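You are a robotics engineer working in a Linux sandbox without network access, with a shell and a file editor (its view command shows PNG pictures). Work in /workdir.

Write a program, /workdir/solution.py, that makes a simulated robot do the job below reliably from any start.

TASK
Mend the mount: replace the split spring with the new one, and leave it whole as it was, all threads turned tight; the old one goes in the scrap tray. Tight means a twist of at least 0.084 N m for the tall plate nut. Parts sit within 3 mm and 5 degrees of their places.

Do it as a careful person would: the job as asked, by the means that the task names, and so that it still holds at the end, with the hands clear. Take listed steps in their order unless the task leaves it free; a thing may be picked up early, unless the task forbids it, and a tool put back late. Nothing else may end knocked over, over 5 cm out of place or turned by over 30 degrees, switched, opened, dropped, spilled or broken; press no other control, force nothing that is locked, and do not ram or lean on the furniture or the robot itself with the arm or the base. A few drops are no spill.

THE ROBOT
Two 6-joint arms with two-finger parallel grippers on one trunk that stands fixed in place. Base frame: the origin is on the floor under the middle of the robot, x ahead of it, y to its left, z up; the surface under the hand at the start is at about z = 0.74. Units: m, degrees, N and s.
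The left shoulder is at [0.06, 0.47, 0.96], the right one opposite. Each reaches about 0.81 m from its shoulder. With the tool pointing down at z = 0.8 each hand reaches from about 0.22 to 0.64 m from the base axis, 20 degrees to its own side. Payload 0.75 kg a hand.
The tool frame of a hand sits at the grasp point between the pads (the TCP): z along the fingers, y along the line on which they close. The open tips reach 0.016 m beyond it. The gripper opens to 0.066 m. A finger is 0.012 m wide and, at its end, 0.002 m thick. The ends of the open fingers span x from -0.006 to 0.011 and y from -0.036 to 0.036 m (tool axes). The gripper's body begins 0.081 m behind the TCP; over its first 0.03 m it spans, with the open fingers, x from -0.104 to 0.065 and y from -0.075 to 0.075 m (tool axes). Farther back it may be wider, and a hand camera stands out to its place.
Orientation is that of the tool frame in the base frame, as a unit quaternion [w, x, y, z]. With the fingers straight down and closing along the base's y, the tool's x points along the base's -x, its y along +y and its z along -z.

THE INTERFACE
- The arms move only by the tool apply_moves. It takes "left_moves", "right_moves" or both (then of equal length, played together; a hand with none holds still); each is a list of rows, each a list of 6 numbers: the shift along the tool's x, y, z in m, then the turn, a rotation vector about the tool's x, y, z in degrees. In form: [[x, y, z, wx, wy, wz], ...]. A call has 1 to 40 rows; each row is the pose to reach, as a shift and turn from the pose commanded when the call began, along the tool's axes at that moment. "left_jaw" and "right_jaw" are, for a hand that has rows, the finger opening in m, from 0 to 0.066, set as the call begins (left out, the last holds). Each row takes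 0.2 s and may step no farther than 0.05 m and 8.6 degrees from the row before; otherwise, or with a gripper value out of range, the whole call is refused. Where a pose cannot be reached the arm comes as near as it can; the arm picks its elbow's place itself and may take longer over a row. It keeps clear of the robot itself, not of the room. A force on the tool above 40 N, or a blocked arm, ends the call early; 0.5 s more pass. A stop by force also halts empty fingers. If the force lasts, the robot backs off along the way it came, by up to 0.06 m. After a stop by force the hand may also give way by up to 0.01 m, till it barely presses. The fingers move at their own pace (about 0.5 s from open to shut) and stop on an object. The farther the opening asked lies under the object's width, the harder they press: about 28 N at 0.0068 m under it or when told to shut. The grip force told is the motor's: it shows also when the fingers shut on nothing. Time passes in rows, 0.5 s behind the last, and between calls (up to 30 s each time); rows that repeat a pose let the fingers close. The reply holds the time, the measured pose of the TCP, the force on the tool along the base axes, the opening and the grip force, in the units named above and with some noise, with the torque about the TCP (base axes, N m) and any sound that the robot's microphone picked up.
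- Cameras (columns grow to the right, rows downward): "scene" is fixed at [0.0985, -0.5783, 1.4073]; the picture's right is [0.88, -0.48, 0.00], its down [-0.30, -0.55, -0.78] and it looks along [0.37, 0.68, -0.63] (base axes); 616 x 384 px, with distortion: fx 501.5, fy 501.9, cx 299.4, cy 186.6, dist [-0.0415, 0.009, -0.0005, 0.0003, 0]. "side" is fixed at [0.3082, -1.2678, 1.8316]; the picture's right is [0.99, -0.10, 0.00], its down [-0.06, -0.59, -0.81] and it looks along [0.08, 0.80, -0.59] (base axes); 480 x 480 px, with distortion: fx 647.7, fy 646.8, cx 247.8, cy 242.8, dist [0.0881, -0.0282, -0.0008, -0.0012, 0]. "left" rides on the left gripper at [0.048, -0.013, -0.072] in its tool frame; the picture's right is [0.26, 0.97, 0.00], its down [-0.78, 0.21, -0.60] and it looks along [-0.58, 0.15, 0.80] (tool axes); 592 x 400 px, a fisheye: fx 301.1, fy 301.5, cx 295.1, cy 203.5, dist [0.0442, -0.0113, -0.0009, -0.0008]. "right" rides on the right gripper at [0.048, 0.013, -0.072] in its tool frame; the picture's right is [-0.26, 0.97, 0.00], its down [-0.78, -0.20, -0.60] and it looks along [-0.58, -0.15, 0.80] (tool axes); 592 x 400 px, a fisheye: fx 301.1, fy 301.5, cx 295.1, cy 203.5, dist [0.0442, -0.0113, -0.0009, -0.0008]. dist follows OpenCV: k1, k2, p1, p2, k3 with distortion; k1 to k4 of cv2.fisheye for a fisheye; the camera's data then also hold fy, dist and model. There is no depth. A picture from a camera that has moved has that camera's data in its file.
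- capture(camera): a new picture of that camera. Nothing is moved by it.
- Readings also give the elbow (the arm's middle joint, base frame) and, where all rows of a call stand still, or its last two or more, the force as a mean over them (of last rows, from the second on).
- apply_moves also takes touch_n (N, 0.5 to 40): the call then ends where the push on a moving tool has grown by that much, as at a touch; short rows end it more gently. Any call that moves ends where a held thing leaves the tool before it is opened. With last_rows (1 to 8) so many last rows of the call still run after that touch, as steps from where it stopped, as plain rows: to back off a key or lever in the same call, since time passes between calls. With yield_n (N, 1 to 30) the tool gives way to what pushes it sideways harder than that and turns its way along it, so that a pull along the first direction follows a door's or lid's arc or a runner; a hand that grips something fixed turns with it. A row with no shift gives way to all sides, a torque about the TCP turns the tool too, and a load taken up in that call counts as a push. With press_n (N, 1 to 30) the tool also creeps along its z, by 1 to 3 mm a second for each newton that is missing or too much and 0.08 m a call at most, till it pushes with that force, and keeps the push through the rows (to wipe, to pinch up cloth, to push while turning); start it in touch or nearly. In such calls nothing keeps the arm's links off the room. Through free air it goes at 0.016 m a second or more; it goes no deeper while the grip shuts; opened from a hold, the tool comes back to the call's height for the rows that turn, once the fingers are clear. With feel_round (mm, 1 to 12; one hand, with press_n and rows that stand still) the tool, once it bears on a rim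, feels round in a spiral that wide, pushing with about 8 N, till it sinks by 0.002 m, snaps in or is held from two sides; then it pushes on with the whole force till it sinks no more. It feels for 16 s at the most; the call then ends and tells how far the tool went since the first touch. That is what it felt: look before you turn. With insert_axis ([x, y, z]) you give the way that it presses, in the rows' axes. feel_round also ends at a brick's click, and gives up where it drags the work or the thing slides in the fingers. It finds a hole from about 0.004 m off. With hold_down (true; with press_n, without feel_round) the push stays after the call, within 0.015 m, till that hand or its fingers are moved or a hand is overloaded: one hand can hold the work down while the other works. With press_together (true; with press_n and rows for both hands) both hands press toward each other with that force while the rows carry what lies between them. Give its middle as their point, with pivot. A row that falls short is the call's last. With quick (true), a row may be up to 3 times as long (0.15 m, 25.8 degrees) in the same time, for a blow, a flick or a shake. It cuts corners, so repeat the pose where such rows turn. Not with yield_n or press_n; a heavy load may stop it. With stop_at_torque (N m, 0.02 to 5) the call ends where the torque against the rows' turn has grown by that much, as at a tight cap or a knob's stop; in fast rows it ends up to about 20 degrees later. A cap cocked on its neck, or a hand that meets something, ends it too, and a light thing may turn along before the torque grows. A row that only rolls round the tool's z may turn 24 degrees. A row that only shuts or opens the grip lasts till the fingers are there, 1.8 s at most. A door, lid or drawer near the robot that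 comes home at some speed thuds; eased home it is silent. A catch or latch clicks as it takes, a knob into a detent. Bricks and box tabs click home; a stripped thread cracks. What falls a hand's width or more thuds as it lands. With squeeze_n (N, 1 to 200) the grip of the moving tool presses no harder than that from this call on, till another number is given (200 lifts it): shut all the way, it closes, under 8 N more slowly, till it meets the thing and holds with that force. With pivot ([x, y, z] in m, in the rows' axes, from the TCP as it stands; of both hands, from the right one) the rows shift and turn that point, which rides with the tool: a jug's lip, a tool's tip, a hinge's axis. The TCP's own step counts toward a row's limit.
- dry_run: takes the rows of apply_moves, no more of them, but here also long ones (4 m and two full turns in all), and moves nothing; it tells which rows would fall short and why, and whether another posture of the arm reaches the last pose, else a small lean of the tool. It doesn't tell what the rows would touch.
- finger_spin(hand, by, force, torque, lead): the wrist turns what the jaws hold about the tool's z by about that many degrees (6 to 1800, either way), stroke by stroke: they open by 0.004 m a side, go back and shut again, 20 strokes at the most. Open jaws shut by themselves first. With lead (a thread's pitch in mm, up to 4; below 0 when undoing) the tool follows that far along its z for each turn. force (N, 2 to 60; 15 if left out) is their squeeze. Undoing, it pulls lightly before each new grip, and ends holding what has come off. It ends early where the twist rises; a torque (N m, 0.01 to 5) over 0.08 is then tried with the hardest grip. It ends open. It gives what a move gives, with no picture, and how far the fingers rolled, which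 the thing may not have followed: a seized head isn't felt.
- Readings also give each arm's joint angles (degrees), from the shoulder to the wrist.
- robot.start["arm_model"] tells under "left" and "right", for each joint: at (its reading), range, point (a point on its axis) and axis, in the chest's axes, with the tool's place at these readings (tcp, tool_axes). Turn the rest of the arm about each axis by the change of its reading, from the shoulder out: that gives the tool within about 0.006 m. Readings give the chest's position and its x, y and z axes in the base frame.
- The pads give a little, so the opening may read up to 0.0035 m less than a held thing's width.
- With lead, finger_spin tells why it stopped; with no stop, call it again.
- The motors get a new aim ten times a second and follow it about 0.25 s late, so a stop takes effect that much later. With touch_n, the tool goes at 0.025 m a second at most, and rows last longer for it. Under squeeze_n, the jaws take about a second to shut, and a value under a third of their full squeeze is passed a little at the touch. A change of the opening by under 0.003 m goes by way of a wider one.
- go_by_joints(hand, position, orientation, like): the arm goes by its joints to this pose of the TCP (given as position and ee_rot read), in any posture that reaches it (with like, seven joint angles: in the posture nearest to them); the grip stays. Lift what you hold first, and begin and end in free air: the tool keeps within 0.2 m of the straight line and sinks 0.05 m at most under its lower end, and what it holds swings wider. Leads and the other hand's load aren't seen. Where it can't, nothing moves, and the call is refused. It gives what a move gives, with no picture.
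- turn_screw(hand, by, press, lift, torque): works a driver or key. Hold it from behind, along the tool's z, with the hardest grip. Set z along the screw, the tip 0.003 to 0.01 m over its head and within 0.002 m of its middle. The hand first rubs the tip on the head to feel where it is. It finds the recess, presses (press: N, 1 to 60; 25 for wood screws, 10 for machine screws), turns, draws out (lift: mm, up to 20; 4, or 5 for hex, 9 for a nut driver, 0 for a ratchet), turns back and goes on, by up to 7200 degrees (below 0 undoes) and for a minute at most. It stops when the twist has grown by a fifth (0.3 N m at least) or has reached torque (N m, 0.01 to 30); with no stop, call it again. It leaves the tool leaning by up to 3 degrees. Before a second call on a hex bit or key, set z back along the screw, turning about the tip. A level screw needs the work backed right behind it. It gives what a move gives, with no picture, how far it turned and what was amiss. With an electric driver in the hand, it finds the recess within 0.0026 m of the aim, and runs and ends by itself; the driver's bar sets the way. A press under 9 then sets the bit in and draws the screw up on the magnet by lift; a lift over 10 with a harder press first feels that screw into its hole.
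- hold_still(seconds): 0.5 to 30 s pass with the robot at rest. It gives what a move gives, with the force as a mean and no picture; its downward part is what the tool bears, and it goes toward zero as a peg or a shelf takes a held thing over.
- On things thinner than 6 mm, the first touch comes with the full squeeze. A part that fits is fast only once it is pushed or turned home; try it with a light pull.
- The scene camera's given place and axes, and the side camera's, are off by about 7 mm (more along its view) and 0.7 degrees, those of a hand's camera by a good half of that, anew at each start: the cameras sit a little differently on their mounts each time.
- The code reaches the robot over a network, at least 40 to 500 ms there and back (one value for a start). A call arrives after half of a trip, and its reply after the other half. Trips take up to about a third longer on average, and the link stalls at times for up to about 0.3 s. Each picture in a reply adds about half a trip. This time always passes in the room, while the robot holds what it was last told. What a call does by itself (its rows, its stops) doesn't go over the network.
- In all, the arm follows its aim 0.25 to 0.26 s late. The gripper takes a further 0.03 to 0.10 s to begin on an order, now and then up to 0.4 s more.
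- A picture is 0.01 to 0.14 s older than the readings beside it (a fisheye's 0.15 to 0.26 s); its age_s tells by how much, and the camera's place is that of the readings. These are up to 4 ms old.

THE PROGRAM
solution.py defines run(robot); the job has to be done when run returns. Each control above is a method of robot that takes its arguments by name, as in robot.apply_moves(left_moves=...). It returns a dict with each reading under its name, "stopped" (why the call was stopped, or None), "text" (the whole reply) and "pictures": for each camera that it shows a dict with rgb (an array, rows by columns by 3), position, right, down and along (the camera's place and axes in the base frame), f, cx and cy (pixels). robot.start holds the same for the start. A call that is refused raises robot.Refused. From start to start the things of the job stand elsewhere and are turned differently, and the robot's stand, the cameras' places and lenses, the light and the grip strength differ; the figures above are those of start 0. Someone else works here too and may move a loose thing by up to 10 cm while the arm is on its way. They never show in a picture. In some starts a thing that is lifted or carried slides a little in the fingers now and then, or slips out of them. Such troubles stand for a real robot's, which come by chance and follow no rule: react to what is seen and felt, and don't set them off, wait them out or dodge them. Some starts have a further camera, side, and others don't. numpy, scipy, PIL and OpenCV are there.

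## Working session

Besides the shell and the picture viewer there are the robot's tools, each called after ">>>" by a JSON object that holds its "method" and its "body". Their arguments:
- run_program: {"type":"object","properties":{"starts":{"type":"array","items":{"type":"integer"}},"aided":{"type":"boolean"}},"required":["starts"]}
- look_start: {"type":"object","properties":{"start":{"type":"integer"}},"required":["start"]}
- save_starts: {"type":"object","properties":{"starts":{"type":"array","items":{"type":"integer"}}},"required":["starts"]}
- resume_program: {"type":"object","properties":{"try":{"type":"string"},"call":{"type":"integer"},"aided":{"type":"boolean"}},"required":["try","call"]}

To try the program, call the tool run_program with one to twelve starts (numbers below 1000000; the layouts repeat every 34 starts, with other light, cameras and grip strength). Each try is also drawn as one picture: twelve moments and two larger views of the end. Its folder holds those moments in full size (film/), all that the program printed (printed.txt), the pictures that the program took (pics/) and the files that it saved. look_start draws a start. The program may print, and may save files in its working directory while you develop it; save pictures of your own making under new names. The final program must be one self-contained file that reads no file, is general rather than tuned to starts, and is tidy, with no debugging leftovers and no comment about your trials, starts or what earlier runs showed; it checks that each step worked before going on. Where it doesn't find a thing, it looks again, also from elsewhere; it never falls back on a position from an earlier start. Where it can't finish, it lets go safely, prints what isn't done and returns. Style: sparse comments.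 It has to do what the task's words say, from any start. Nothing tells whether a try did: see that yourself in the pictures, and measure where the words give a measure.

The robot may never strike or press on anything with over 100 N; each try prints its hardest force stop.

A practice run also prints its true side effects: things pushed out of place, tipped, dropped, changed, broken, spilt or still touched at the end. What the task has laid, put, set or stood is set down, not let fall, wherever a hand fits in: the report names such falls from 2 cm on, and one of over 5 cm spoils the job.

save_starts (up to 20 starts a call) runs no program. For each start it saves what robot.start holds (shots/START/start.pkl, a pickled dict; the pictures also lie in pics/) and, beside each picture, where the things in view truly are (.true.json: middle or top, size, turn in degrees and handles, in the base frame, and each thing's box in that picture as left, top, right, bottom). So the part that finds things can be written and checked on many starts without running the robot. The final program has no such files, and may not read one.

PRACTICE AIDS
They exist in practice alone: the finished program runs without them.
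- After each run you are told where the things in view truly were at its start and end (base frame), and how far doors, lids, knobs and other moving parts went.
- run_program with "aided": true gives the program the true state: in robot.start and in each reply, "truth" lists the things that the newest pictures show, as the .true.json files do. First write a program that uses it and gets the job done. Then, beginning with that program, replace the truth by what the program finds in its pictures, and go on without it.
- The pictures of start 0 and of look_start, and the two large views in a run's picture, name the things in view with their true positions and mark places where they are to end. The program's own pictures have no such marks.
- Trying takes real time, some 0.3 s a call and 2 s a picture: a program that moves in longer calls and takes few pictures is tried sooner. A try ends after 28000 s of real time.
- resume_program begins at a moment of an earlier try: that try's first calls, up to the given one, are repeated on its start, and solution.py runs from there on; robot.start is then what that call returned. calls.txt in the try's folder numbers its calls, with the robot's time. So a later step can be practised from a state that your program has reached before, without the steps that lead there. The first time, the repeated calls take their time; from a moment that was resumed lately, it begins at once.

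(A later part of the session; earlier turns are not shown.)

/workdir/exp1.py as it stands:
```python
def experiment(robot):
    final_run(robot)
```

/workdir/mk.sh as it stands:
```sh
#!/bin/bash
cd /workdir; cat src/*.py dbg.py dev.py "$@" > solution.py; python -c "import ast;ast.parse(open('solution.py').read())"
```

```bash
cd /workdir && sed -n 330,640p src/e_job.py; cat dev.py; cat sec.sh; cat ed.py
```

```text
    def lift(self, arm):
        """Draw the held part straight up, easing it where it binds."""
        start = arm.tool
        for _ in range(12):
            height = arm.tool[2, 3] - start[2, 3]
            if height > 24:
                return self.rise(arm)
            arm.move(raised(start, height + (-3 if arm.bearing < -13 else 10)), pace=4)
        raise Trouble(f'the {arm.held.name} is stuck')

    def set_down(self, arm, place):
        body = arm.held
        place = self.placing(arm, body, place, inv(arm.grip))[1]
        self.travel(arm, place @ inv(arm.grip))
        self.look(arm)
        arm.move(raised(place @ inv(arm.grip), 15), pace=15)
        self.look(arm)
        if not arm.touch_down(place @ inv(arm.grip), 20):
            raise Trouble(f'the {body.name} met nothing to lie on')
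        self.let_go(arm, LOOSE, place[2, 3])
        self.spot(arm, body)

    def parking(self, arm, body, near):
        """The free place on the board within the arm's reach that is nearest to that point."""
        others = [b for b in self.nuts + self.plates if b is not body and self.parts[b] is LOOSE]
        places = [self.board.pose @ flat(x, y, 0, yaw) for x in range(-140, -19, 5) for y in range(-300, 301, 10)
                  for yaw in ((0,) if body.name == 'nut' else (90, 0))]
        for place in sorted(places, key=lambda p: norm(p[:2, 3] - near)):
            if (arm.stretch(place @ grasp(body, 0)) < REACH
                    and all(norm(place[:2, 3] - b.pose[:2, 3]) > (body.size[0] + b.size[0]) / 2 + 20 for b in others)
                    and self.ground(carry(place, body.footprint((2, 2))), body).min() > -1
                    and not self.crowded(body, place)):
                return place
        raise Trouble(f'there is no room for the {body.name}')

    def fetch(self, body, goal):
        """Lift a part with an arm that can take it to the goal, by way of the board's front if need be."""
        for _ in range(3):
            arm = self.pick(body, goal)
            self.lift(arm)
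            hold = inv(arm.grip)
            there = self.placing(arm, body, goal, hold)[1] @ hold
            if arm.stretch(there) < REACH + 20 and (body.name == 'nut' or abs(arm.roll_for(there)) < ROLL_END):
                return arm
            self.set_down(arm, self.parking(arm, body, (-110, np.clip(arm.tool[1, 3], -60, 60))))
        raise Trouble(f'the {body.name} cannot be brought to its place')

    def put_aside(self, body):
        arm = min(self.arms, key=lambda a: a.stretch(body.pose @ grasp(body, 0)))
        near = (-110, np.copysign(30 if body.name == 'nut' else 140, arm.points[1, 1]))
        arm = self.unscrew(body) if self.parts[body] is ON_STUD else self.pick(body, self.parking(arm, body, near), [arm])
        self.lift(arm)
        self.set_down(arm, self.parking(arm, body, near))

    def scrap(self, spring):
        inside = flat(0, 0, TRAY_FLOOR, 90)
        arm = self.fetch(spring, self.tray.pose @ inside)
        for _ in range(4):
            expected = self.tray.pose
            self.travel(arm, expected @ inside @ inv(arm.grip))
            if self.spot(arm, self.tray) and norm(gap(expected, self.tray.pose)) < 15:
                break
        self.set_down(arm, self.tray.pose @ inside)
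        if norm(spring.pose[:2, 3] - self.tray.pose[:2, 3]) > 45 or spring.pose[2, 3] > TRAY_FLOOR + 1:
            raise Dropped('the split spring has missed the tray')

    def slide_mount(self, spring, shift):
        """Draw the whole mount along the board by its spring, with the arm that works most in line."""
        place = spring.pose
        arm = max(self.arms, key=lambda a: abs(shift[:2] @ a.shoulder) / norm(a.shoulder))
        self.pick(spring, pose(shift) @ place, [arm])
        arm.held, start = None, arm.tool
        for _ in range(4):
            arm.move(raised(pose(shift) @ start, 4), pace=2)
            if norm(arm.tool[:2, 3] - start[:2, 3] - shift[:2]) < 5:
                break
        arm.relax()
        back = levelled(start @ arm.grip, 0) @ inv(levelled(arm.tool @ arm.grip, 0))
        arm.held = spring
        self.let_go(arm, ON_STUDS, RAIL_TOP)
        spring.pose = place
        self.mount_moved(back, self.arms)
        self.spot(arm, spring)

    def draw_near(self):
        """Slide the mount, if need be, till an upright hand reaches every nut with ease."""
        def stretch(shift):
            return max(min(arm.stretch(pose(shift) @ nut.pose @ grasp(nut, 0)) for arm in self.arms) for nut in self.nuts)

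        for _ in range(2):
            if stretch(np.zeros(3)) > REACH + 12:
                shifts = np.mgrid[-42:1:3, -42:43:3, 0:1].reshape(3, -1).T.astype(float)
                self.slide_mount(self.old, min(shifts, key=lambda s: norm(s) + 5 * max(0, stretch(s) - REACH)))

    def slide_back(self):
        for _ in range(2):
            if norm(self.board.pose[:2, 3]) > 12:
                self.slide_mount(self.new, self.board.pose[:3, 3])

    # ---- nuts

    def round_nut(self, nut, roll):
        """Bring the open fingers round a nut on its stud, with the wrist rolled about that far."""
        for _ in range(4):
            arm = min(self.arms, key=lambda a: a.stretch(nut.pose @ grasp(nut, 0)))
            hold = min((grasp(nut, a) for a in range(0, 360, 60)), key=lambda h: abs(arm.roll_for(nut.pose @ h) - roll))
            if self.reach_for(arm, nut, hold):
                return arm
        raise Trouble('a nut was not seen on its stud')

    def regrip(self, arm, nut, angle, turned):
        """Open, roll by a whole number of flats and centre on the nut, which is turned so far from tight."""
        room = ROLL_END - np.sign(angle) * arm.command[5]
        arm.roll(np.sign(angle) * min(abs(angle), room // 60 * 60), jaw=clearance(nut))
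        nut.pose = flat(*nut.pose[:2, 3], nut_height(turned), yaw_of(arm.tool))
        self.look(arm)
        arm.settle(nut.pose @ grasp(nut, 180), 1.7, 2, 4)

    def stroke(self, arm, angle):
        """Grip the nut and turn it. Returns how far it went."""
        before = arm.q[5]
        arm.roll(angle, jaw=0)
        return abs(arm.q[5] - before) if arm.opening > 10 else 0.0

    def comes_away(self, arm):
        """Pull lightly at what the fingers hold."""
        command, taken, start = arm.command, arm.taken, arm.tool
        for _ in range(4):
            arm.move(at_height(start, arm.tool[2, 3] + 4))
            if arm.tool[2, 3] > start[2, 3] + 3.5:
                return True
            if arm.bearing < -12:
                break
        arm.send([command])
        arm.taken = taken
        return False

    def unscrew(self, nut):
        """Turn a nut off its stud. Returns the arm, which holds it."""
        arm = self.round_nut(nut, 135)
        self.regrip(arm, nut, 0, 0)
        turned = self.stroke(arm, -ROLL_END - arm.command[5])
        for _ in range(16):
            flats = round((THREAD + 150 - turned) / 60)
            self.regrip(arm, nut, 60 * ((flats - 1) % 5 + 1) if flats > 2 else 240, turned)
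            went = self.stroke(arm, -ROLL_END - arm.command[5])
            turned += went
            if went and turned > THREAD - 60:
                nut.pose = flat(*nut.pose[:2, 3], nut_height(turned), yaw_of(arm.tool))
                self.take_over(arm, nut)
                if self.comes_away(arm):
                    return arm
                arm.held, self.parts[nut] = None, ON_STUD
        raise Trouble('a nut did not come off')

    def start_nut(self, nut, stud):
        """Set a nut on its stud and turn it till the thread has taken. Returns the arm."""
        for _ in range(4):
            arm = self.fetch(nut, flat(*stud, STUD_TOP))
            self.travel(arm, flat(*stud, STUD_TOP, yaw_of(arm.tool @ arm.grip)) @ inv(arm.grip))
            for _ in range(3):
                arm.roll(-ROLL_END - arm.command[5])
                top = flat(*stud, STUD_TOP, yaw_of(arm.tool @ arm.grip))
                if not self.present(arm, top) or abs(arm.grip[0, 3]) > 3.5:
                    break
                if arm.touch_down(raised(top @ inv(arm.grip), -1), 3):
                    self.look(arm)
                    if norm(nut.pose[:2, 3] - stud) < 2:
                        arm.roll(2 * ROLL_END, pace=15)
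                        if not self.comes_away(arm):
                            arm.held, self.parts[nut], nut.pose = None, ON_STUD, top
                            return arm
                arm.move(raised(arm.tool, 12), pace=4)
            self.rise(arm)
            self.set_down(arm, self.parking(arm, nut, (-110, stud[1])))
        raise Trouble('a nut did not take')

    def tighten(self, arm):
        """Turn on by small steps till the wrist trails, or the nut prises the fingers apart. False if the stroke ends first."""
        snug = arm.opening
        while arm.command[5] < ROLL_END - 3 and arm.opening > 10:
            lag, snug = arm.command[5] - arm.q[5], min(snug, arm.opening)
            if lag > TIGHT or (lag > 0.65 * TIGHT and arm.opening > snug + 0.6):
                return True
            if arm.opening > 13.3:
                break
            arm.roll(min(np.clip(11 * (TIGHT + 0.25 - lag), 3, 14), ROLL_END - arm.command[5]))
        return False

    def screw_on(self, nut, stud):
        arm = self.start_nut(nut, stud)
        turned = THREAD - 2 * ROLL_END
        for _ in range(14):
            self.regrip(arm, nut, -300, turned)
            turned -= self.stroke(arm, np.clip(turned - 25, 0, ROLL_END - arm.command[5]))
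            if turned < 60 and self.tighten(arm):
                self.regrip(arm, nut, 0, 0)
                if nut.pose[2, 3] < SEAT + 1:
                    nut.pose = at_height(nut.pose, SEAT)
                    arm.move(raised(arm.tool, 25), pace=8)
                    return
        raise Trouble('a nut did not seat')

    # ---- onto the studs

    def present(self, arm, top):
        """Hold a part just over the place where it meets the studs. False if it does not show in the hand."""
        for _ in range(3):
            arm.move(raised(top @ inv(arm.grip), 14), pace=6)
            if self.mount in self.look(arm)[1]:
                break
            self.relocate(arm)
            self.travel(arm, top @ inv(arm.grip))
        arm.move(raised(top @ inv(arm.grip), 5), pace=6)
        _, seen = self.look(arm)
        arm.settle(raised(top @ inv(arm.grip), 5), 0.6, 3)
        return arm.held in seen

    def ease_over(self, arm, top):
        """Lower a sheet onto the studs, and shift it till they enter its holes."""
        if arm.touch_down(raised(top @ inv(arm.grip), -1), 4):
            self.look(arm)
            for _ in range(4):
                if (arm.tool @ arm.grip)[2, 3] > STUD_TOP - 4:
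                    arm.move(at_height(top @ inv(arm.grip), arm.tool[2, 3] - (arm.bearing < 6)), pace=2)
        return (arm.tool @ arm.grip)[2, 3] < STUD_TOP - 4

    def put_on(self, body, seat):
        top = at_height(seat, STUD_TOP)
        arm = self.fetch(body, seat)
        self.travel(arm, top @ inv(arm.grip))
        self.look(arm)
        for _ in range(10):
            self.present(arm, top)
            if self.ease_over(arm, top):
                arm.touch_down(at_height(seat @ inv(arm.grip), arm.tool[2, 3] - 3), 30)
                self.look(arm)
                if body.pose[2, 3] < seat[2, 3] + 4 and norm(gap(body.pose, seat)[3:]) < 6:
                    self.let_go(arm, ON_STUDS, seat[2, 3])
                    body.pose = seat
                    return
        raise Trouble(f'the {body.name} did not go over the studs')

    # ---- the whole

    def persist(self, step, body, *details):
        """Do a step with a part, and take the part up again whenever it slips away."""
        for _ in range(5):
            try:
                return step(body, *details)
            except Dropped as trouble:
                print(trouble)
                for arm in self.arms:
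                    if arm.held:
                        body.pose, arm.held = levelled(arm.tool @ arm.grip, 0), None
                    self.rise(arm)
                self.parts[body] = LOOSE
                self.search(body)
        raise Trouble(f'the {body.name} keeps slipping away')

    def steps(self):
        steps = [('finding the mount', self.get_bearings), ('bringing it within reach', self.draw_near)]
        steps += [(f'taking off a {body.name}', self.persist, self.put_aside, body) for body in self.nuts + self.plates]
        steps += [('scrapping the split spring', self.persist, self.scrap, self.old),
                  ('fitting the new spring', self.persist, self.put_on, self.new, self.old.pose)]
        steps += [('fitting a plate', self.persist, self.put_on, plate, plate.pose) for plate in self.plates]
        steps += [('screwing on a nut', self.persist, self.screw_on, nut, stud) for nut, stud in zip(self.nuts, STUDS)]
        return steps + [('sliding the mount back', self.slide_back)]

    def withdraw(self):
        """Put down whatever is held, and take both hands clear."""
        def park(arm):
            if arm.held:
                self.lift(arm)
                self.set_down(arm, self.parking(arm, arm.held, arm.tool[:2, 3]))

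        def lower(arm):
            if arm.held:
                arm.touch_down(arm.tool, arm.tool[2, 3] + 30)

        def release(arm):
            arm.held = None
            if arm.reply[arm.side + '_gripper_force'] > 5:
                arm.jaws(min(66, arm.opening + 12), 2)

        for action in (park, lower, release, self.rest):
            for arm in self.arms:
                try:
                    action(arm)
                except (Trouble, self.robot.Refused) as trouble:
                    print(f'While withdrawing: {trouble}.')


def run(robot):
    job = Job(robot)
    steps = job.steps()
    try:
        while steps:
            _, step, *details = steps[0]
            step(*details)
            steps.pop(0)
    except (Trouble, robot.Refused) as trouble:
        print(f'Stopped: {trouble}. Not done: {"; ".join(step[0] for step in steps)}.')
    job.withdraw()
import pickle, time, traceback
np.set_printoptions(suppress=True, linewidth=220, precision=1)
LOG = []
CUR = {'depth': 0}
TRACE = open('trace.txt', 'w', buffering=1)
def tr(*a): print(' ' * CUR['depth'], *a, file=TRACE)
class Spy:
    def __init__(s, robot): s.r = robot; s.start = robot.start; s.Refused = robot.Refused; s.n = 0; s.t = 0
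    def __getattr__(s, name):
        f = getattr(s.r, name)
        def g(**kw):
            r = f(**kw); s.n += 1; s.t = r.get('time_s', s.t)
            LOG.append(('call', s.n, name, kw, {k: v for k, v in r.items() if k != 'pictures' or name == 'capture'}))
            if name != 'capture':
                extra = [l for l in r['text'].split('\n') if not l.startswith(('left_', 'right_', 'chest', 'time_s', 'stops so far', 'stopped in')) and 'joints allow' not in l]
                if extra or r['stopped']: tr('!!#%d %s t=%s stopped=%s | %s' % (s.n, name, r.get('time_s'), (r['stopped'] or '')[:110], ' / '.join(extra)[:200]))
            return r
        return g
def wrap_method(cls, name):
    def deco(f):
        old = getattr(cls, name)
        setattr(cls, name, lambda self, *a, **k: f(old, self, *a, **k))
    return deco
def state(arm):
    r, s = arm.reply, arm.side
    T = arm.tool @ arm.grip if arm.held else arm.tool @ pose((0, 0, TIP))
    return '%s %s%s y%.1f q6 %.0f lag %.1f o%.1f/%.0f Fz%.0f T%.2f' % (s[0], 'H' if arm.held else 't', T[:3, 3], yaw_of(T), arm.q[5], arm.command[5] - arm.q[5], arm.opening, r[s + '_gripper_force'], r[s + '_force'][2], r[s + '_ft_torque'][2])
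@wrap_method(Arm, 'send')
def _(old, arm, commands, **k):
    c0, q0, t0 = arm.command, arm.q, arm.taken
    r = old(arm, commands, **k)
    LOG.append(('send', arm.robot.n, arm.side, c0, q0, t0, np.array(commands), arm.q, arm.taken, r, k, arm.held.name if arm.held else None))
    import sys
    tr('#%d' % arm.robot.n, sys._getframe(2).f_code.co_name, state(arm))
    return r
@wrap_method(View, 'fit')
def _(old, view, *a, **k):
    r = old(view, *a, **k)
    if len(r) > 2: view.score = r
    return r
@wrap_method(Job, 'look')
def _(old, job, arm, *a, **k):
    T = arm.tool; g = arm.grip; pre = {b: b.pose for b in job.nuts if job.parts[b] is ON_STUD and norm(b.pose[:2, 3] - T[:2, 3]) < 10}
    r = old(job, arm, *a, **k); view, seen = r
    tr('#%d LOOK' % job.robot.n, 'corr', gap(T, view.tool), ' '.join('%s%d/%d' % (b.name[:2], *s) for b, s in view.score.items() if s[1] > 14 and (b in (job.mount, *a, *pre))) + ('' if job.mount in seen else ' NOMOUNT'),
       ('grip%s %s G%s H%s' % ('' if arm.held in seen else ' UNSEEN', gap(g, arm.grip)[[0, 2, 4]], arm.grip[[0, 2], 3], arm.held.pose[:3, 3])) if arm.held else '', *['nutz %.2f>%.2f dyaw %.0f' % (p[2, 3], b.pose[2, 3], gap(p, b.pose)[5]) for b, p in pre.items()])
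    LOG.append(('look', job.robot.n, arm.side, T, view.tool, arm.eye, arm.opening, [(b.name, b.pose) for b in job.bodies], arm.grip, job.bodies.index(arm.held) if arm.held else None))
    cv2.imwrite('look_%04d.jpg' % job.robot.n, overlay(view, job.bodies)[..., ::-1])
    return r
def short(x):
    if isinstance(x, Body): return '%s%s' % (x.name, x.pose[:3, 3].round())
    if isinstance(x, Arm): return x.side
    if isinstance(x, np.ndarray) and x.shape == (4, 4): return str(x[:3, 3].round())
    if isinstance(x, tuple): return '(' + ', '.join(short(y) for y in x) + ')'
    return '%.1f' % x if isinstance(x, float) else str(x)[:30]
for name in [n for n in vars(Job) if callable(vars(Job)[n]) and n not in ('__init__', 'look', 'effort', 'placing', 'rest', 'make_way', 'rise', 'travel', 'steps', 'take_over', 'let_go', 'spot', 'regrip', 'other', 'ground', 'check_grip', 'persist', 'stroke', 'parking')]:
    def make(name):
        def f(old, job, *a, **k):
            tr('>', name, short(a), 't=%.0f' % job.robot.t); CUR['depth'] += 1
            try: r = old(job, *a, **k)
            finally: CUR['depth'] -= 1
            if r is not None: tr('<', name, short(r))
            return r
        return f
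    wrap_method(Job, name)(make(name))
STARTS = {0: [0.3075, 0.1739, 1.0794, 0.2695, -0.104, 1.0837], 1: [0.3587, 0.2122, 1.0124, 0.2586, -0.1285, 1.0969], 2: [0.3036, 0.1818, 1.0687, 0.3422, -0.0811, 1.0302], 3: [0.2659, 0.1144, 1.0789, 0.3388, -0.0974, 1.0328], 4: [0.2722, 0.0965, 1.0754, 0.3378, -0.0985, 0.9707], 5: [0.3229, 0.1432, 0.9924, 0.3272, -0.1316, 1.0204], 6: [0.3201, 0.1487, 1.0129, 0.2691, -0.105, 1.0673], 7: [0.2997, 0.1877, 1.0957, 0.2771, -0.0778, 1.0586], 8: [0.2636, 0.1199, 1.0686, 0.3792, -0.1721, 0.9989], 9: [0.3295, 0.1262, 1.0269, 0.3355, -0.1075, 1.0218], 10: [0.3109, 0.1672, 1.0612, 0.2733, -0.0921, 1.0542], 11: [0.2668, 0.1122, 1.0631, 0.2672, -0.1088, 1.0638], 12: [0.3134, 0.1639, 1.0791, 0.3897, -0.1451, 0.9698], 13: [0.3631, 0.2064, 1.0154, 0.3437, -0.0766, 1.036], 14: [0.3031, 0.1817, 1.0714, 0.2712, -0.0986, 1.062], 15: [0.3619, 0.2075, 1.0181, 0.3825, -0.1637, 0.9708], 16: [0.3195, 0.15, 1.0325, 0.2705, -0.1004, 1.077], 17: [0.3082, 0.1741, 1.0959, 0.3228, -0.1438, 1.059], 18: [0.271, 0.1002, 1.0828, 0.3329, -0.1164, 1.0421], 19: [0.3605, 0.2106, 1.0456, 0.2619, -0.1202, 1.0877], 20: [0.4183, 0.2886, 1.0449, 0.3468, -0.0618, 1.0114], 21: [0.3665, 0.1998, 1.0065, 0.3293, -0.1254, 1.0021], 22: [0.3315, 0.1206, 0.9984, 0.3153, -0.1594, 1.0423], 23: [0.2944, 0.1956, 1.1012, 0.3918, -0.1404, 0.9706], 24: [0.3096, 0.1697, 1.0554, 0.2711, -0.0984, 1.0724], 25: [0.3856, 0.285, 1.0608, 0.3509, -0.0231, 0.9693], 26: [0.3113, 0.1668, 1.0494, 0.3428, -0.0815, 1.01], 27: [0.3938, 0.2042, 1.0102, 0.347, -0.0627, 1.0356], 28: [0.3274, 0.1323, 1.0291, 0.3975, -0.1231, 0.97], 29: [0.3325, 0.1174, 1.0202, 0.3279, -0.1301, 1.0559], 30: [0.3102, 0.1701, 1.0956, 0.3765, -0.179, 0.9989], 31: [0.3518, 0.2251, 1.0399, 0.3457, -0.0663, 1.0163], 32: [0.3862, 0.1569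, 0.9708, 0.3847, -0.1598, 0.9714], 33: [0.3754, 0.2719, 1.0608, 0.3485, -0.0538, 1.0064]}
def start_id(robot):
    p = np.r_[robot.start['left_position'], robot.start['right_position']]
    return min(STARTS, key=lambda k: norm(p - STARTS[k]))
final_run = run
def run(robot):
    spy = Spy(robot)
    try: experiment(spy); print('done', spy.n, spy.t)
    except Trouble as e: print('Trouble', e, spy.n, spy.t); tr(traceback.format_exc())
    except Exception as e: print(traceback.format_exc()[-600:]); tr(traceback.format_exc())
    finally: pickle.dump((LOG, {k: v for k, v in robot.start.items()}), open('log.pkl', 'wb'))
#!/bin/bash
# sec.sh run name k : k-th top-level section of that name
awk -v n="$2" -v k="$3" '/^ > /{ if ($2==n) {c++; on=(c==k)} else on=0 } on' runs/$1/trace.txt | grep -vE '> (plan|close_on|lift|parking)|< (close_on|parking)' | sed -E 's/^ +//; s/  +/ /g; s/\[ /[/g; s/ lag / l/; s/ (ne|tr)[0-9]+\/[0-9]+//g' | cut -c1-${4:-170}
def sub(path, a, b):
    path='/workdir/'+path
    s=open(path).read(); assert s.count(a)==1,(path,s.count(a),a); open(path,'w').write(s.replace(a,b))
def between(path, a, b, new):
    path='/workdir/'+path
    s=open(path).read(); assert s.count(a)==1,(path,s.count(a),a); i=s.index(a); j=s.index(b,i); open(path,'w').write(s[:i]+new+s[j:])
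J='src/e_job.py'; A='src/d_arm.py'; V='src/c_vision.py'; M='src/b_model.py'; G='src/a_geometry.py'
```

```bash
cd /workdir && ls -d runs/013* && sed -i "s/'stroke', 'parking')/'stroke', 'parking', 'crowded')/" dev.py && ./mk.sh exp1.py && cat bench.py load.py t10.py && nproc
```

```text
runs/013_start1
runs/013_start13
runs/013_start18
runs/013_start19
runs/013_start20
runs/013_start23
runs/013_start25
runs/013_start3
runs/013_start31
runs/013_start33
runs/013_start5
runs/013_start6
exec(open('load.py').read())
import time, random, os
class FArm:
    def __init__(s, view, tool, held, grip): s.v=view; s.tool=tool; s.held=held; s.grip=grip; s.side='left'
    def view(s):
        import copy
        v=copy.copy(s.v); v.clear=v.clear.copy(); v.tool=s.tool; return v
    def seen_at(s, tool, by_mount=True): s.tool=tool
def cases(runs, pred):
    for run in runs:
        LOG,st,calls=getlog(run)
        for l in LOG:
            if l[0]=='look' and pred(run,l): yield run,LOG,st,calls,l
def setup(LOG,st,calls,l):
    view,poses,grip,held,T=getview(LOG,calls,l[1])
    job,h=getjob(st,poses,held)
    for b in job.parts:
        if b is h: job.parts[b]=NUT_IN_HAND if b.name=='nut' else SHEET_IN_HAND
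        elif b.pose[2,3]<30: job.parts[b]=LOOSE
        else: job.parts[b]=ON_STUD if b.name=='nut' else ON_STUDS
    return job,view,h,grip
import sys,pickle,glob; sys.path.insert(0,'/workdir')
exec(''.join(open(f).read() for f in sorted(glob.glob('/workdir/src/*.py'))+['/workdir/dbg.py']))
from tools import *
np.set_printoptions(suppress=True,linewidth=220,precision=2)
class Fake:
    def __init__(s,st): s.start=st
def getlog(run):
    LOG,st=pickle.load(open(f'/workdir/runs/{run}/log.pkl','rb')); return LOG,st,{l[1]:l for l in LOG if l[0]=='call'}
def getview(LOG,calls,n):
    l=[l for l in LOG if l[0]=='look' and l[1]==n][0]
    _,n,side,T,tool,eye,opening,poses,grip,held=l
    return View(calls[n][4]['pictures'][side],tool,eye,opening),poses,grip,held,T
def getjob(st,poses,held=None):
    job=Job(Fake(st))
    for b,(name,p) in zip(job.bodies,poses): b.pose=p
    return job,(job.bodies[held] if held else None)
exec(open('bench.py').read())
rng=np.random.default_rng(int(sys.argv[1]))
runs=['013_start%d'%s for s in ((1,18,23,19),(6,13,20,25))[int(sys.argv[1])%2]]
res={}
t0=time.time()
for run,LOG,st,calls,l in cases(runs, lambda r,l: l[4][2,3]>105 and norm(gap(l[3],l[4]))>0.01 and not (r[-2:] in ('19','20') and l[1]>362-(r[-2:]=="20")*40) and not (r[-2:]=="t1" and 596<l[1]<620)):
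    job,view,h,grip=setup(LOG,st,calls,l)
    job.left.held=h
    for body in job.parts:
        if job.parts[body] is not LOOSE or norm(body.pose[:2,3]-l[4][:2,3])>170: continue
        if rng.random()>dict(nut=.3,plate=.8,tray=.8).get(body.name,1): continue
        uv=view.project(carry(body.pose,body.footprint()))
        vis=view.shows(uv).mean()
        if vis<0.75 or h is job.old or (body is job.tray and job.old.pose[2,3]<10): continue
        if h:
            v=FArm(view,l[4],h,grip).view(); v.hide(h)
            if v.shows(uv).mean()<.75: continue
        true=body.pose
        a=rng.uniform(0,6.28); d=rng.uniform(20,100)
        body.pose=flat(true[0,3]+d*np.cos(a),true[1,3]+d*np.sin(a),true[2,3],yaw_of(true)+rng.uniform(-40,40))
        v=FArm(view,l[4],h,grip).view(); v.shades=v.shades.copy()
        t=time.time()
        ok=job.identify(v,body,140)
        err=norm(body.pose[:3,3]-true[:3,3])
        kind='good' if ok and err<6 else 'WRONG' if ok else 'unseen'
        res.setdefault(body.name,[]).append(kind)
        if kind!='good': print(run,l[1],body.name,true[:3,3],kind,body.pose[:3,3],'vis %.2f t %.0f'%(vis,time.time()-t),flush=True)
        body.pose=true
    if time.time()-t0>520: break
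from collections import Counter
for k in sorted(res): print(k,dict(Counter(res[k])))
print(time.time()-t0)
2
```

>>> {"method": "run_program", "body": {"starts": [3,5,6,13,19,20,23,25,31,33,2,7]}}

```text
start 3: the program ran to its end; ended at 1445 s after 808 calls; force stops 1, the hardest at 40 N; side effects: none; picture: runs/014_start3/film.png
truly, at the start (base frame, m): spring middle [0.54, -0.22, 0.763], turned -90.0 degrees; thick clamp plate middle [0.445, 0.066, 0.806], turned -90.0 degrees; thick clamp plate middle [0.445, -0.026, 0.806], turned -90.0 degrees; tall plate nut middle [0.425, 0.066, 0.814], turned -90.0 degrees; tall plate nut middle [0.465, 0.066, 0.814], turned -90.0 degrees; tall plate nut middle [0.425, -0.026, 0.814], turned -90.0 degrees; tall plate nut middle [0.465, -0.026, 0.814], turned -90.0 degrees; split spring middle [0.445, 0.02, 0.8], turned -90.0 degrees; scrap top [0.42, 0.27, 0.755], turned -90.0 degrees; rocker spring mount middle [0.445, 0.02, 0.784], turned -90.0 degrees; spring job board middle [0.46, 0.02, 0.75], turned -90.0 degrees; scrap tray middle [0.42, 0.27, 0.765], turned -90.0 degrees
truly, at the end (base frame, m): spring middle [0.438, 0.023, 0.8], turned -90.0 degrees; thick clamp plate middle [0.438, 0.068, 0.806], turned -90.0 degrees; thick clamp plate middle [0.438, -0.024, 0.806], turned -90.0 degrees; tall plate nut middle [0.417, 0.068, 0.814], turned 6.0 degrees; tall plate nut middle [0.457, 0.068, 0.814], turned 9.0 degrees; tall plate nut middle [0.417, -0.024, 0.814], turned 56.0 degrees; tall plate nut middle [0.457, -0.024, 0.814], turned 42.0 degrees; split spring middle [0.419, 0.274, 0.758], turned -90.0 degrees; scrap top [0.42, 0.27, 0.755], turned -90.0 degrees; scrap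 tray middle [0.42, 0.27, 0.765], turned -90.0 degrees; rocker spring mount middle [0.437, 0.022, 0.784], turned -90.0 degrees; spring job board middle [0.46, 0.02, 0.75], turned -90.0 degrees
done 808 1445.0

start 5: the program ran to its end; ended at 761 s after 334 calls; force stops 0; side effects: sp split on the floor; sp split was dropped, not set down; picture: runs/014_start5/film.png
truly, at the start (base frame, m): spring middle [0.54, -0.22, 0.763], turned -90.0 degrees; thick clamp plate middle [0.445, 0.066, 0.806], turned -90.0 degrees; thick clamp plate middle [0.445, -0.026, 0.806], turned -90.0 degrees; tall plate nut middle [0.425, 0.066, 0.814], turned -90.0 degrees; tall plate nut middle [0.465, 0.066, 0.814], turned -90.0 degrees; tall plate nut middle [0.425, -0.026, 0.814], turned -90.0 degrees; tall plate nut middle [0.465, -0.026, 0.814], turned -90.0 degrees; split spring middle [0.445, 0.02, 0.8], turned -90.0 degrees; scrap top [0.42, 0.27, 0.755], turned -90.0 degrees; rocker spring mount middle [0.445, 0.02, 0.784], turned -90.0 degrees; scrap tray middle [0.42, 0.27, 0.765], turned -90.0 degrees; spring job board middle [0.46, 0.02, 0.75], turned -90.0 degrees
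truly, at the end (base frame, m): spring middle [0.54, -0.22, 0.763], turned -90.0 degrees; thick clamp plate middle [0.307, 0.143, 0.754], turned -1.0 degrees; thick clamp plate middle [0.301, -0.138, 0.754], turned -1.0 degrees; tall plate nut middle [0.308, 0.029, 0.756], turned -33.0 degrees; tall plate nut middle [0.308, 0.07, 0.756], turned -32.0 degrees; tall plate nut middle [0.311, -0.029, 0.756], turned -151.0 degrees; tall plate nut middle [0.308, -0.069, 0.756], turned -151.0 degrees; split spring middle [-0.076, 0.289, 0.003], turned -175.0 degrees; scrap top [0.42, 0.27, 0.755], turned -90.0 degrees; scrap tray middle [0.42, 0.27, 0.765], turned -90.0 degrees; rocker spring mount middle [0.421, -0.002, 0.784], turned -91.0 degrees; spring job board middle [0.46, 0.02, 0.75], turned -90.0 degrees
Stopped: the tray was not found. Not done: scrapping the split spring; fitting the new spring; fitting a plate; fitting a plate; screwing on a nut; screwing on a nut; screwing on a nut; screwing on a nut; sliding the mount back.
While withdrawing: there is no room for the split spring.
done 334 760.9

start 6: the program ran to its end; ended at 1467 s after 704 calls; force stops 1, the hardest at 40 N; side effects: none; picture: runs/014_start6/film.png
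truly, at the start (base frame, m): spring middle [0.54, -0.22, 0.763], turned -90.0 degrees; thick clamp plate middle [0.445, 0.066, 0.806], turned -90.0 degrees; thick clamp plate middle [0.445, -0.026, 0.806], turned -90.0 degrees; tall plate nut middle [0.425, 0.066, 0.814], turned -90.0 degrees; tall plate nut middle [0.465, 0.066, 0.814], turned -90.0 degrees; tall plate nut middle [0.425, -0.026, 0.814], turned -90.0 degrees; tall plate nut middle [0.465, -0.026, 0.814], turned -90.0 degrees; split spring middle [0.445, 0.02, 0.8], turned -90.0 degrees; scrap top [0.42, 0.27, 0.755], turned -90.0 degrees; scrap tray middle [0.42, 0.27, 0.765], turned -90.0 degrees; rocker spring mount middle [0.445, 0.02, 0.784], turned -90.0 degrees; spring job board middle [0.46, 0.02, 0.75], turned -90.0 degrees
truly, at the end (base frame, m): spring middle [0.436, 0.017, 0.8], turned -92.0 degrees; thick clamp plate middle [0.438, 0.062, 0.806], turned -92.0 degrees; thick clamp plate middle [0.434, -0.029, 0.806], turned -92.0 degrees; tall plate nut middle [0.417, 0.063, 0.814], turned 70.0 degrees; tall plate nut middle [0.457, 0.062, 0.814], turned 129.0 degrees; tall plate nut middle [0.414, -0.029, 0.814], turned 49.0 degrees; tall plate nut middle [0.454, -0.03, 0.814], turned 43.0 degrees; split spring middle [0.421, 0.272, 0.758], turned -89.0 degrees; scrap top [0.42, 0.27, 0.755], turned -90.0 degrees; scrap tray middle [0.42, 0.27, 0.765], turned -90.0 degrees; rocker spring mount middle [0.435, 0.016, 0.784], turned -92.0 degrees; spring job board middle [0.46, 0.02, 0.75], turned -90.0 degrees
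done 704 1467.4

start 13: the program ran to its end; ended at 1140 s after 564 calls; force stops 0; side effects: none; picture: runs/014_start13/film.png
truly, at the start (base frame, m): spring middle [0.54, -0.17, 0.763], turned -90.0 degrees; thick clamp plate middle [0.445, 0.116, 0.806], turned -90.0 degrees; thick clamp plate middle [0.445, 0.024, 0.806], turned -90.0 degrees; tall plate nut middle [0.425, 0.116, 0.814], turned -90.0 degrees; tall plate nut middle [0.465, 0.116, 0.814], turned -90.0 degrees; tall plate nut middle [0.425, 0.024, 0.814], turned -90.0 degrees; tall plate nut middle [0.465, 0.024, 0.814], turned -90.0 degrees; split spring middle [0.445, 0.07, 0.8], turned -90.0 degrees; scrap top [0.42, 0.32, 0.755], turned -90.0 degrees; scrap tray middle [0.42, 0.32, 0.765], turned -90.0 degrees; rocker spring mount middle [0.445, 0.07, 0.784], turned -90.0 degrees; spring job board middle [0.46, 0.07, 0.75], turned -90.0 degrees
truly, at the end (base frame, m): spring middle [0.423, 0.094, 0.8], turned -90.0 degrees; thick clamp plate middle [0.423, 0.14, 0.806], turned -90.0 degrees; thick clamp plate middle [0.424, 0.047, 0.806], turned -90.0 degrees; tall plate nut middle [0.312, 0.159, 0.756], turned -29.0 degrees; tall plate nut middle [0.316, 0.039, 0.756], turned -90.0 degrees; tall plate nut middle [0.403, 0.047, 0.814], turned 74.0 degrees; tall plate nut middle [0.443, 0.047, 0.821], turned -150.0 degrees; split spring middle [0.419, 0.326, 0.758], turned -90.0 degrees; scrap top [0.42, 0.32, 0.755], turned -90.0 degrees; scrap tray middle [0.42, 0.32, 0.765], turned -90.0 degrees; rocker spring mount middle [0.423, 0.093, 0.784], turned -90.0 degrees; spring job board middle [0.46, 0.07, 0.75], turned -90.0 degrees
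the nut slipped out of the fingers
the nut slipped out of the fingers
the nut slipped out of the fingers
the nut slipped out of the fingers
the nut slipped out of the fingers
Stopped: the nut keeps slipping away. Not done: screwing on a nut; screwing on a nut; screwing on a nut; sliding the mount back.
done 564 1140.4

start 19: the program ran to its end; ended at 1400 s after 659 calls; force stops 0; side effects: none; picture: runs/014_start19/film.png
truly, at the start (base frame, m): spring middle [0.49, -0.22, 0.763], turned -90.0 degrees; thick clamp plate middle [0.395, 0.066, 0.806], turned -90.0 degrees; thick clamp plate middle [0.395, -0.026, 0.806], turned -90.0 degrees; tall plate nut middle [0.375, 0.066, 0.814], turned -90.0 degrees; tall plate nut middle [0.415, 0.066, 0.814], turned -90.0 degrees; tall plate nut middle [0.375, -0.026, 0.814], turned -90.0 degrees; tall plate nut middle [0.415, -0.026, 0.814], turned -90.0 degrees; split spring middle [0.395, 0.02, 0.8], turned -90.0 degrees; scrap top [0.37, 0.27, 0.755], turned -90.0 degrees; scrap tray middle [0.37, 0.27, 0.765], turned -90.0 degrees; rocker spring mount middle [0.395, 0.02, 0.784], turned -90.0 degrees; spring job board middle [0.41, 0.02, 0.75], turned -90.0 degrees
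truly, at the end (base frame, m): spring middle [0.387, 0.02, 0.8], turned -90.0 degrees; thick clamp plate middle [0.387, 0.066, 0.806], turned -90.0 degrees; thick clamp plate middle [0.386, -0.026, 0.806], turned -90.0 degrees; tall plate nut middle [0.366, 0.065, 0.814], turned 66.0 degrees; tall plate nut middle [0.406, 0.065, 0.814], turned 68.0 degrees; tall plate nut middle [0.366, -0.027, 0.814], turned 54.0 degrees; tall plate nut middle [0.406, -0.027, 0.814], turned 50.0 degrees; split spring middle [0.369, 0.269, 0.758], turned -90.0 degrees; scrap top [0.37, 0.27, 0.755], turned -90.0 degrees; scrap tray middle [0.37, 0.27, 0.765], turned -90.0 degrees; rocker spring mount middle [0.386, 0.019, 0.784], turned -90.0 degrees; spring job board middle [0.41, 0.02, 0.75], turned -90.0 degrees
done 659 1400.1

start 20: the program ran to its end; ended at 1009 s after 525 calls; force stops 0; side effects: none; picture: runs/014_start20/film.png
truly, at the start (base frame, m): spring middle [0.49, -0.17, 0.763], turned -90.0 degrees; thick clamp plate middle [0.395, 0.116, 0.806], turned -90.0 degrees; thick clamp plate middle [0.395, 0.024, 0.806], turned -90.0 degrees; tall plate nut middle [0.375, 0.116, 0.814], turned -90.0 degrees; tall plate nut middle [0.415, 0.116, 0.814], turned -90.0 degrees; tall plate nut middle [0.375, 0.024, 0.814], turned -90.0 degrees; tall plate nut middle [0.415, 0.024, 0.814], turned -90.0 degrees; split spring middle [0.395, 0.07, 0.8], turned -90.0 degrees; scrap top [0.37, 0.32, 0.755], turned -90.0 degrees; rocker spring mount middle [0.395, 0.07, 0.784], turned -90.0 degrees; scrap tray middle [0.37, 0.32, 0.765], turned -90.0 degrees; spring job board middle [0.41, 0.07, 0.75], turned -90.0 degrees; spring leaflet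 middle [0.727, 0.079, 0.873], turned -93.0 degrees
truly, at the end (base frame, m): spring middle [0.395, 0.07, 0.82], turned -92.0 degrees; thick clamp plate middle [0.261, 0.27, 0.754], turned 0.0 degrees; thick clamp plate middle [0.276, 0.193, 0.754], turned 1.0 degrees; tall plate nut middle [0.255, 0.123, 0.756], turned -30.0 degrees; tall plate nut middle [0.285, 0.063, 0.756], turned -30.0 degrees; tall plate nut middle [0.285, 0.102, 0.756], turned -30.0 degrees; tall plate nut middle [0.254, 0.083, 0.756], turned -30.0 degrees; split spring middle [0.368, 0.321, 0.758], turned -89.0 degrees; scrap top [0.371, 0.32, 0.755], turned -90.0 degrees; scrap tray middle [0.371, 0.32, 0.765], turned -90.0 degrees; rocker spring mount middle [0.394, 0.072, 0.784], turned -90.0 degrees; spring job board middle [0.41, 0.07, 0.75], turned -90.0 degrees
Stopped: the new spring did not go over the studs. Not done: fitting the new spring; fitting a plate; fitting a plate; screwing on a nut; screwing on a nut; screwing on a nut; screwing on a nut; sliding the mount back.
While withdrawing: there is no room for the new spring.
done 525 1008.5

start 23: the program ran to its end; ended at 1450 s after 811 calls; force stops 1, the hardest at 40 N; side effects: none; picture: runs/014_start23/film.png
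truly, at the start (base frame, m): spring middle [0.49, -0.17, 0.763], turned -90.0 degrees; thick clamp plate middle [0.395, 0.116, 0.806], turned -90.0 degrees; thick clamp plate middle [0.395, 0.024, 0.806], turned -90.0 degrees; tall plate nut middle [0.375, 0.116, 0.814], turned -90.0 degrees; tall plate nut middle [0.415, 0.116, 0.814], turned -90.0 degrees; tall plate nut middle [0.375, 0.024, 0.814], turned -90.0 degrees; tall plate nut middle [0.415, 0.024, 0.814], turned -90.0 degrees; split spring middle [0.395, 0.07, 0.8], turned -90.0 degrees; scrap top [0.37, 0.32, 0.755], turned -90.0 degrees; rocker spring mount middle [0.395, 0.07, 0.784], turned -90.0 degrees; spring job board middle [0.41, 0.07, 0.75], turned -90.0 degrees; scrap tray middle [0.37, 0.32, 0.765], turned -90.0 degrees; spring leaflet middle [0.742, 0.072, 0.873], turned -84.0 degrees
truly, at the end (base frame, m): spring middle [0.385, 0.08, 0.8], turned -91.0 degrees; thick clamp plate middle [0.385, 0.125, 0.806], turned -91.0 degrees; thick clamp plate middle [0.384, 0.033, 0.806], turned -91.0 degrees; tall plate nut middle [0.365, 0.126, 0.814], turned 15.0 degrees; tall plate nut middle [0.405, 0.125, 0.814], turned 17.0 degrees; tall plate nut middle [0.363, 0.034, 0.814], turned 68.0 degrees; tall plate nut middle [0.403, 0.033, 0.814], turned 68.0 degrees; split spring middle [0.367, 0.32, 0.758], turned -89.0 degrees; scrap top [0.37, 0.32, 0.755], turned -90.0 degrees; scrap tray middle [0.37, 0.32, 0.765], turned -90.0 degrees; rocker spring mount middle [0.384, 0.079, 0.784], turned -91.0 degrees; spring job board middle [0.41, 0.07, 0.75], turned -90.0 degrees
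done 811 1449.5

start 25: the program ran to its end; ended at 992 s after 353 calls; force stops 0; side effects: none; picture: runs/014_start25/film.png
truly, at the start (base frame, m): spring middle [0.54, -0.12, 0.763], turned -90.0 degrees; thick clamp plate middle [0.445, 0.166, 0.806], turned -90.0 degrees; thick clamp plate middle [0.445, 0.074, 0.806], turned -90.0 degrees; tall plate nut middle [0.425, 0.166, 0.814], turned -90.0 degrees; tall plate nut middle [0.465, 0.166, 0.814], turned -90.0 degrees; tall plate nut middle [0.425, 0.074, 0.814], turned -90.0 degrees; tall plate nut middle [0.465, 0.074, 0.814], turned -90.0 degrees; split spring middle [0.445, 0.12, 0.8], turned -90.0 degrees; scrap top [0.42, 0.37, 0.755], turned -90.0 degrees; rocker spring mount middle [0.445, 0.12, 0.784], turned -90.0 degrees; spring job board middle [0.46, 0.12, 0.75], turned -90.0 degrees; scrap tray middle [0.42, 0.37, 0.765], turned -90.0 degrees
truly, at the end (base frame, m): spring middle [0.374, 0.013, 0.778], turned -90.0 degrees; thick clamp plate middle [0.307, 0.356, 0.754], turned 1.0 degrees; thick clamp plate middle [0.304, 0.269, 0.754], turned 1.0 degrees; tall plate nut middle [0.303, 0.176, 0.756], turned -30.0 degrees; tall plate nut middle [0.337, 0.196, 0.756], turned -90.0 degrees; tall plate nut middle [0.336, 0.153, 0.756], turned -30.0 degrees; tall plate nut middle [0.32, 0.123, 0.756], turned -30.0 degrees; split spring middle [0.419, 0.376, 0.758], turned -90.0 degrees; scrap top [0.42, 0.37, 0.755], turned -90.0 degrees; scrap tray middle [0.42, 0.37, 0.765], turned -90.0 degrees; rocker spring mount middle [0.442, 0.125, 0.784], turned -90.0 degrees; spring job board middle [0.46, 0.12, 0.75], turned -90.0 degrees
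the new spring slipped out of the fingers
Stopped: the new spring was not found. Not done: fitting the new spring; fitting a plate; fitting a plate; screwing on a nut; screwing on a nut; screwing on a nut; screwing on a nut; sliding the mount back.
done 353 991.8

start 31: the program ran to its end; ended at 28 s after 14 calls; force stops 0; side effects: none; picture: runs/014_start31/film.png
truly, at the start (base frame, m): spring middle [0.54, -0.17, 0.763], turned -90.0 degrees; thick clamp plate middle [0.445, 0.116, 0.806], turned -90.0 degrees; thick clamp plate middle [0.445, 0.024, 0.806], turned -90.0 degrees; tall plate nut middle [0.425, 0.116, 0.814], turned -90.0 degrees; tall plate nut middle [0.465, 0.116, 0.814], turned -90.0 degrees; tall plate nut middle [0.425, 0.024, 0.814], turned -90.0 degrees; tall plate nut middle [0.465, 0.024, 0.814], turned -90.0 degrees; split spring middle [0.445, 0.07, 0.8], turned -90.0 degrees; scrap top [0.42, 0.32, 0.755], turned -90.0 degrees; scrap tray middle [0.42, 0.32, 0.765], turned -90.0 degrees; rocker spring mount middle [0.445, 0.07, 0.784], turned -90.0 degrees; spring job board middle [0.46, 0.07, 0.75], turned -90.0 degrees
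truly, at the end (base frame, m): spring middle [0.54, -0.17, 0.763], turned -90.0 degrees; thick clamp plate middle [0.445, 0.116, 0.806], turned -90.0 degrees; thick clamp plate middle [0.445, 0.024, 0.806], turned -90.0 degrees; tall plate nut middle [0.425, 0.116, 0.814], turned -90.0 degrees; tall plate nut middle [0.465, 0.116, 0.814], turned -90.0 degrees; tall plate nut middle [0.425, 0.024, 0.814], turned -90.0 degrees; tall plate nut middle [0.465, 0.024, 0.814], turned -90.0 degrees; split spring middle [0.445, 0.07, 0.8], turned -90.0 degrees; scrap top [0.42, 0.32, 0.755], turned -90.0 degrees; scrap tray middle [0.42, 0.32, 0.765], turned -90.0 degrees; rocker spring mount middle [0.445, 0.07, 0.784], turned -90.0 degrees; spring job board middle [0.46, 0.07, 0.75], turned -90.0 degrees
Stopped: the mount was not found. Not done: bringing it within reach; taking off a nut; taking off a nut; taking off a nut; taking off a nut; taking off a plate; taking off a plate; scrapping the split spring; fitting the new spring; fitting a plate; fitting a plate; screwing on a nut; screwing on a nut; screwing on a nut; screwing on a nut; sliding the mount back.
done 14 27.8

start 33: the program ran to its end; ended at 1711 s after 911 calls; force stops 1, the hardest at 43 N; side effects: none; picture: runs/014_start33/film.png
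truly, at the start (base frame, m): spring middle [0.49, -0.12, 0.763], turned -90.0 degrees; thick clamp plate middle [0.395, 0.166, 0.806], turned -90.0 degrees; thick clamp plate middle [0.395, 0.074, 0.806], turned -90.0 degrees; tall plate nut middle [0.375, 0.166, 0.814], turned -90.0 degrees; tall plate nut middle [0.415, 0.166, 0.814], turned -90.0 degrees; tall plate nut middle [0.375, 0.074, 0.814], turned -90.0 degrees; tall plate nut middle [0.415, 0.074, 0.814], turned -90.0 degrees; split spring middle [0.395, 0.12, 0.8], turned -90.0 degrees; scrap top [0.37, 0.37, 0.755], turned -90.0 degrees; rocker spring mount middle [0.395, 0.12, 0.784], turned -90.0 degrees; scrap tray middle [0.37, 0.37, 0.765], turned -90.0 degrees; spring job board middle [0.41, 0.12, 0.75], turned -90.0 degrees
truly, at the end (base frame, m): spring middle [0.384, 0.13, 0.8], turned -90.0 degrees; thick clamp plate middle [0.384, 0.175, 0.806], turned -90.0 degrees; thick clamp plate middle [0.384, 0.082, 0.806], turned -90.0 degrees; tall plate nut middle [0.364, 0.175, 0.814], turned 74.0 degrees; tall plate nut middle [0.404, 0.175, 0.814], turned 16.0 degrees; tall plate nut middle [0.364, 0.083, 0.814], turned 69.0 degrees; tall plate nut middle [0.404, 0.083, 0.814], turned 11.0 degrees; split spring middle [0.372, 0.378, 0.758], turned -89.0 degrees; scrap top [0.37, 0.37, 0.755], turned -90.0 degrees; scrap tray middle [0.37, 0.37, 0.765], turned -90.0 degrees; rocker spring mount middle [0.384, 0.129, 0.784], turned -90.0 degrees; spring job board middle [0.41, 0.12, 0.75], turned -90.0 degrees
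done 911 1710.5

start 2: the program ran to its end; ended at 739 s after 318 calls; force stops 0; side effects: none; picture: runs/014_start2/film.png
truly, at the start (base frame, m): spring middle [0.49, -0.17, 0.763], turned -90.0 degrees; thick clamp plate middle [0.395, 0.116, 0.806], turned -90.0 degrees; thick clamp plate middle [0.395, 0.024, 0.806], turned -90.0 degrees; tall plate nut middle [0.375, 0.116, 0.814], turned -90.0 degrees; tall plate nut middle [0.415, 0.116, 0.814], turned -90.0 degrees; tall plate nut middle [0.375, 0.024, 0.814], turned -90.0 degrees; tall plate nut middle [0.415, 0.024, 0.814], turned -90.0 degrees; split spring middle [0.395, 0.07, 0.8], turned -90.0 degrees; scrap top [0.37, 0.32, 0.755], turned -90.0 degrees; rocker spring mount middle [0.395, 0.07, 0.784], turned -90.0 degrees; spring job board middle [0.41, 0.07, 0.75], turned -90.0 degrees; scrap tray middle [0.37, 0.32, 0.765], turned -90.0 degrees
truly, at the end (base frame, m): spring middle [0.324, -0.093, 0.763], turned -89.0 degrees; thick clamp plate middle [0.258, 0.29, 0.754], turned 0.0 degrees; thick clamp plate middle [0.258, 0.208, 0.754], turned 1.0 degrees; tall plate nut middle [0.254, 0.123, 0.756], turned -30.0 degrees; tall plate nut middle [0.286, 0.139, 0.756], turned -29.0 degrees; tall plate nut middle [0.285, 0.101, 0.756], turned -30.0 degrees; tall plate nut middle [0.258, 0.08, 0.756], turned -30.0 degrees; split spring middle [0.37, 0.321, 0.758], turned -90.0 degrees; scrap top [0.37, 0.32, 0.755], turned -90.0 degrees; scrap tray middle [0.37, 0.32, 0.765], turned -90.0 degrees; rocker spring mount middle [0.394, 0.072, 0.784], turned -90.0 degrees; spring job board middle [0.41, 0.07, 0.75], turned -90.0 degrees
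Stopped: the mount was not found. Not done: fitting the new spring; fitting a plate; fitting a plate; screwing on a nut; screwing on a nut; screwing on a nut; screwing on a nut; sliding the mount back.
done 318 738.5

start 7: the program ran to its end; ended at 1525 s after 762 calls; force stops 0; side effects: none; picture: runs/014_start7/film.png
truly, at the start (base frame, m): spring middle [0.54, -0.17, 0.763], turned -90.0 degrees; thick clamp plate middle [0.445, 0.116, 0.806], turned -90.0 degrees; thick clamp plate middle [0.445, 0.024, 0.806], turned -90.0 degrees; tall plate nut middle [0.425, 0.116, 0.814], turned -90.0 degrees; tall plate nut middle [0.465, 0.116, 0.814], turned -90.0 degrees; tall plate nut middle [0.425, 0.024, 0.814], turned -90.0 degrees; tall plate nut middle [0.465, 0.024, 0.814], turned -90.0 degrees; split spring middle [0.445, 0.07, 0.8], turned -90.0 degrees; scrap top [0.42, 0.32, 0.755], turned -90.0 degrees; rocker spring mount middle [0.445, 0.07, 0.784], turned -90.0 degrees; scrap tray middle [0.42, 0.32, 0.765], turned -90.0 degrees; spring job board middle [0.46, 0.07, 0.75], turned -90.0 degrees
truly, at the end (base frame, m): spring middle [0.436, 0.076, 0.8], turned -89.0 degrees; thick clamp plate middle [0.435, 0.122, 0.806], turned -89.0 degrees; thick clamp plate middle [0.436, 0.029, 0.806], turned -89.0 degrees; tall plate nut middle [0.415, 0.121, 0.814], turned 74.0 degrees; tall plate nut middle [0.455, 0.122, 0.814], turned 14.0 degrees; tall plate nut middle [0.416, 0.029, 0.814], turned 68.0 degrees; tall plate nut middle [0.456, 0.03, 0.814], turned 69.0 degrees; split spring middle [0.42, 0.325, 0.758], turned -90.0 degrees; scrap top [0.42, 0.32, 0.755], turned -90.0 degrees; scrap tray middle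 [0.42, 0.32, 0.765], turned -90.0 degrees; rocker spring mount middle [0.435, 0.076, 0.784], turned -89.0 degrees; spring job board middle [0.46, 0.07, 0.75], turned -90.0 degrees
done 762 1524.5
```

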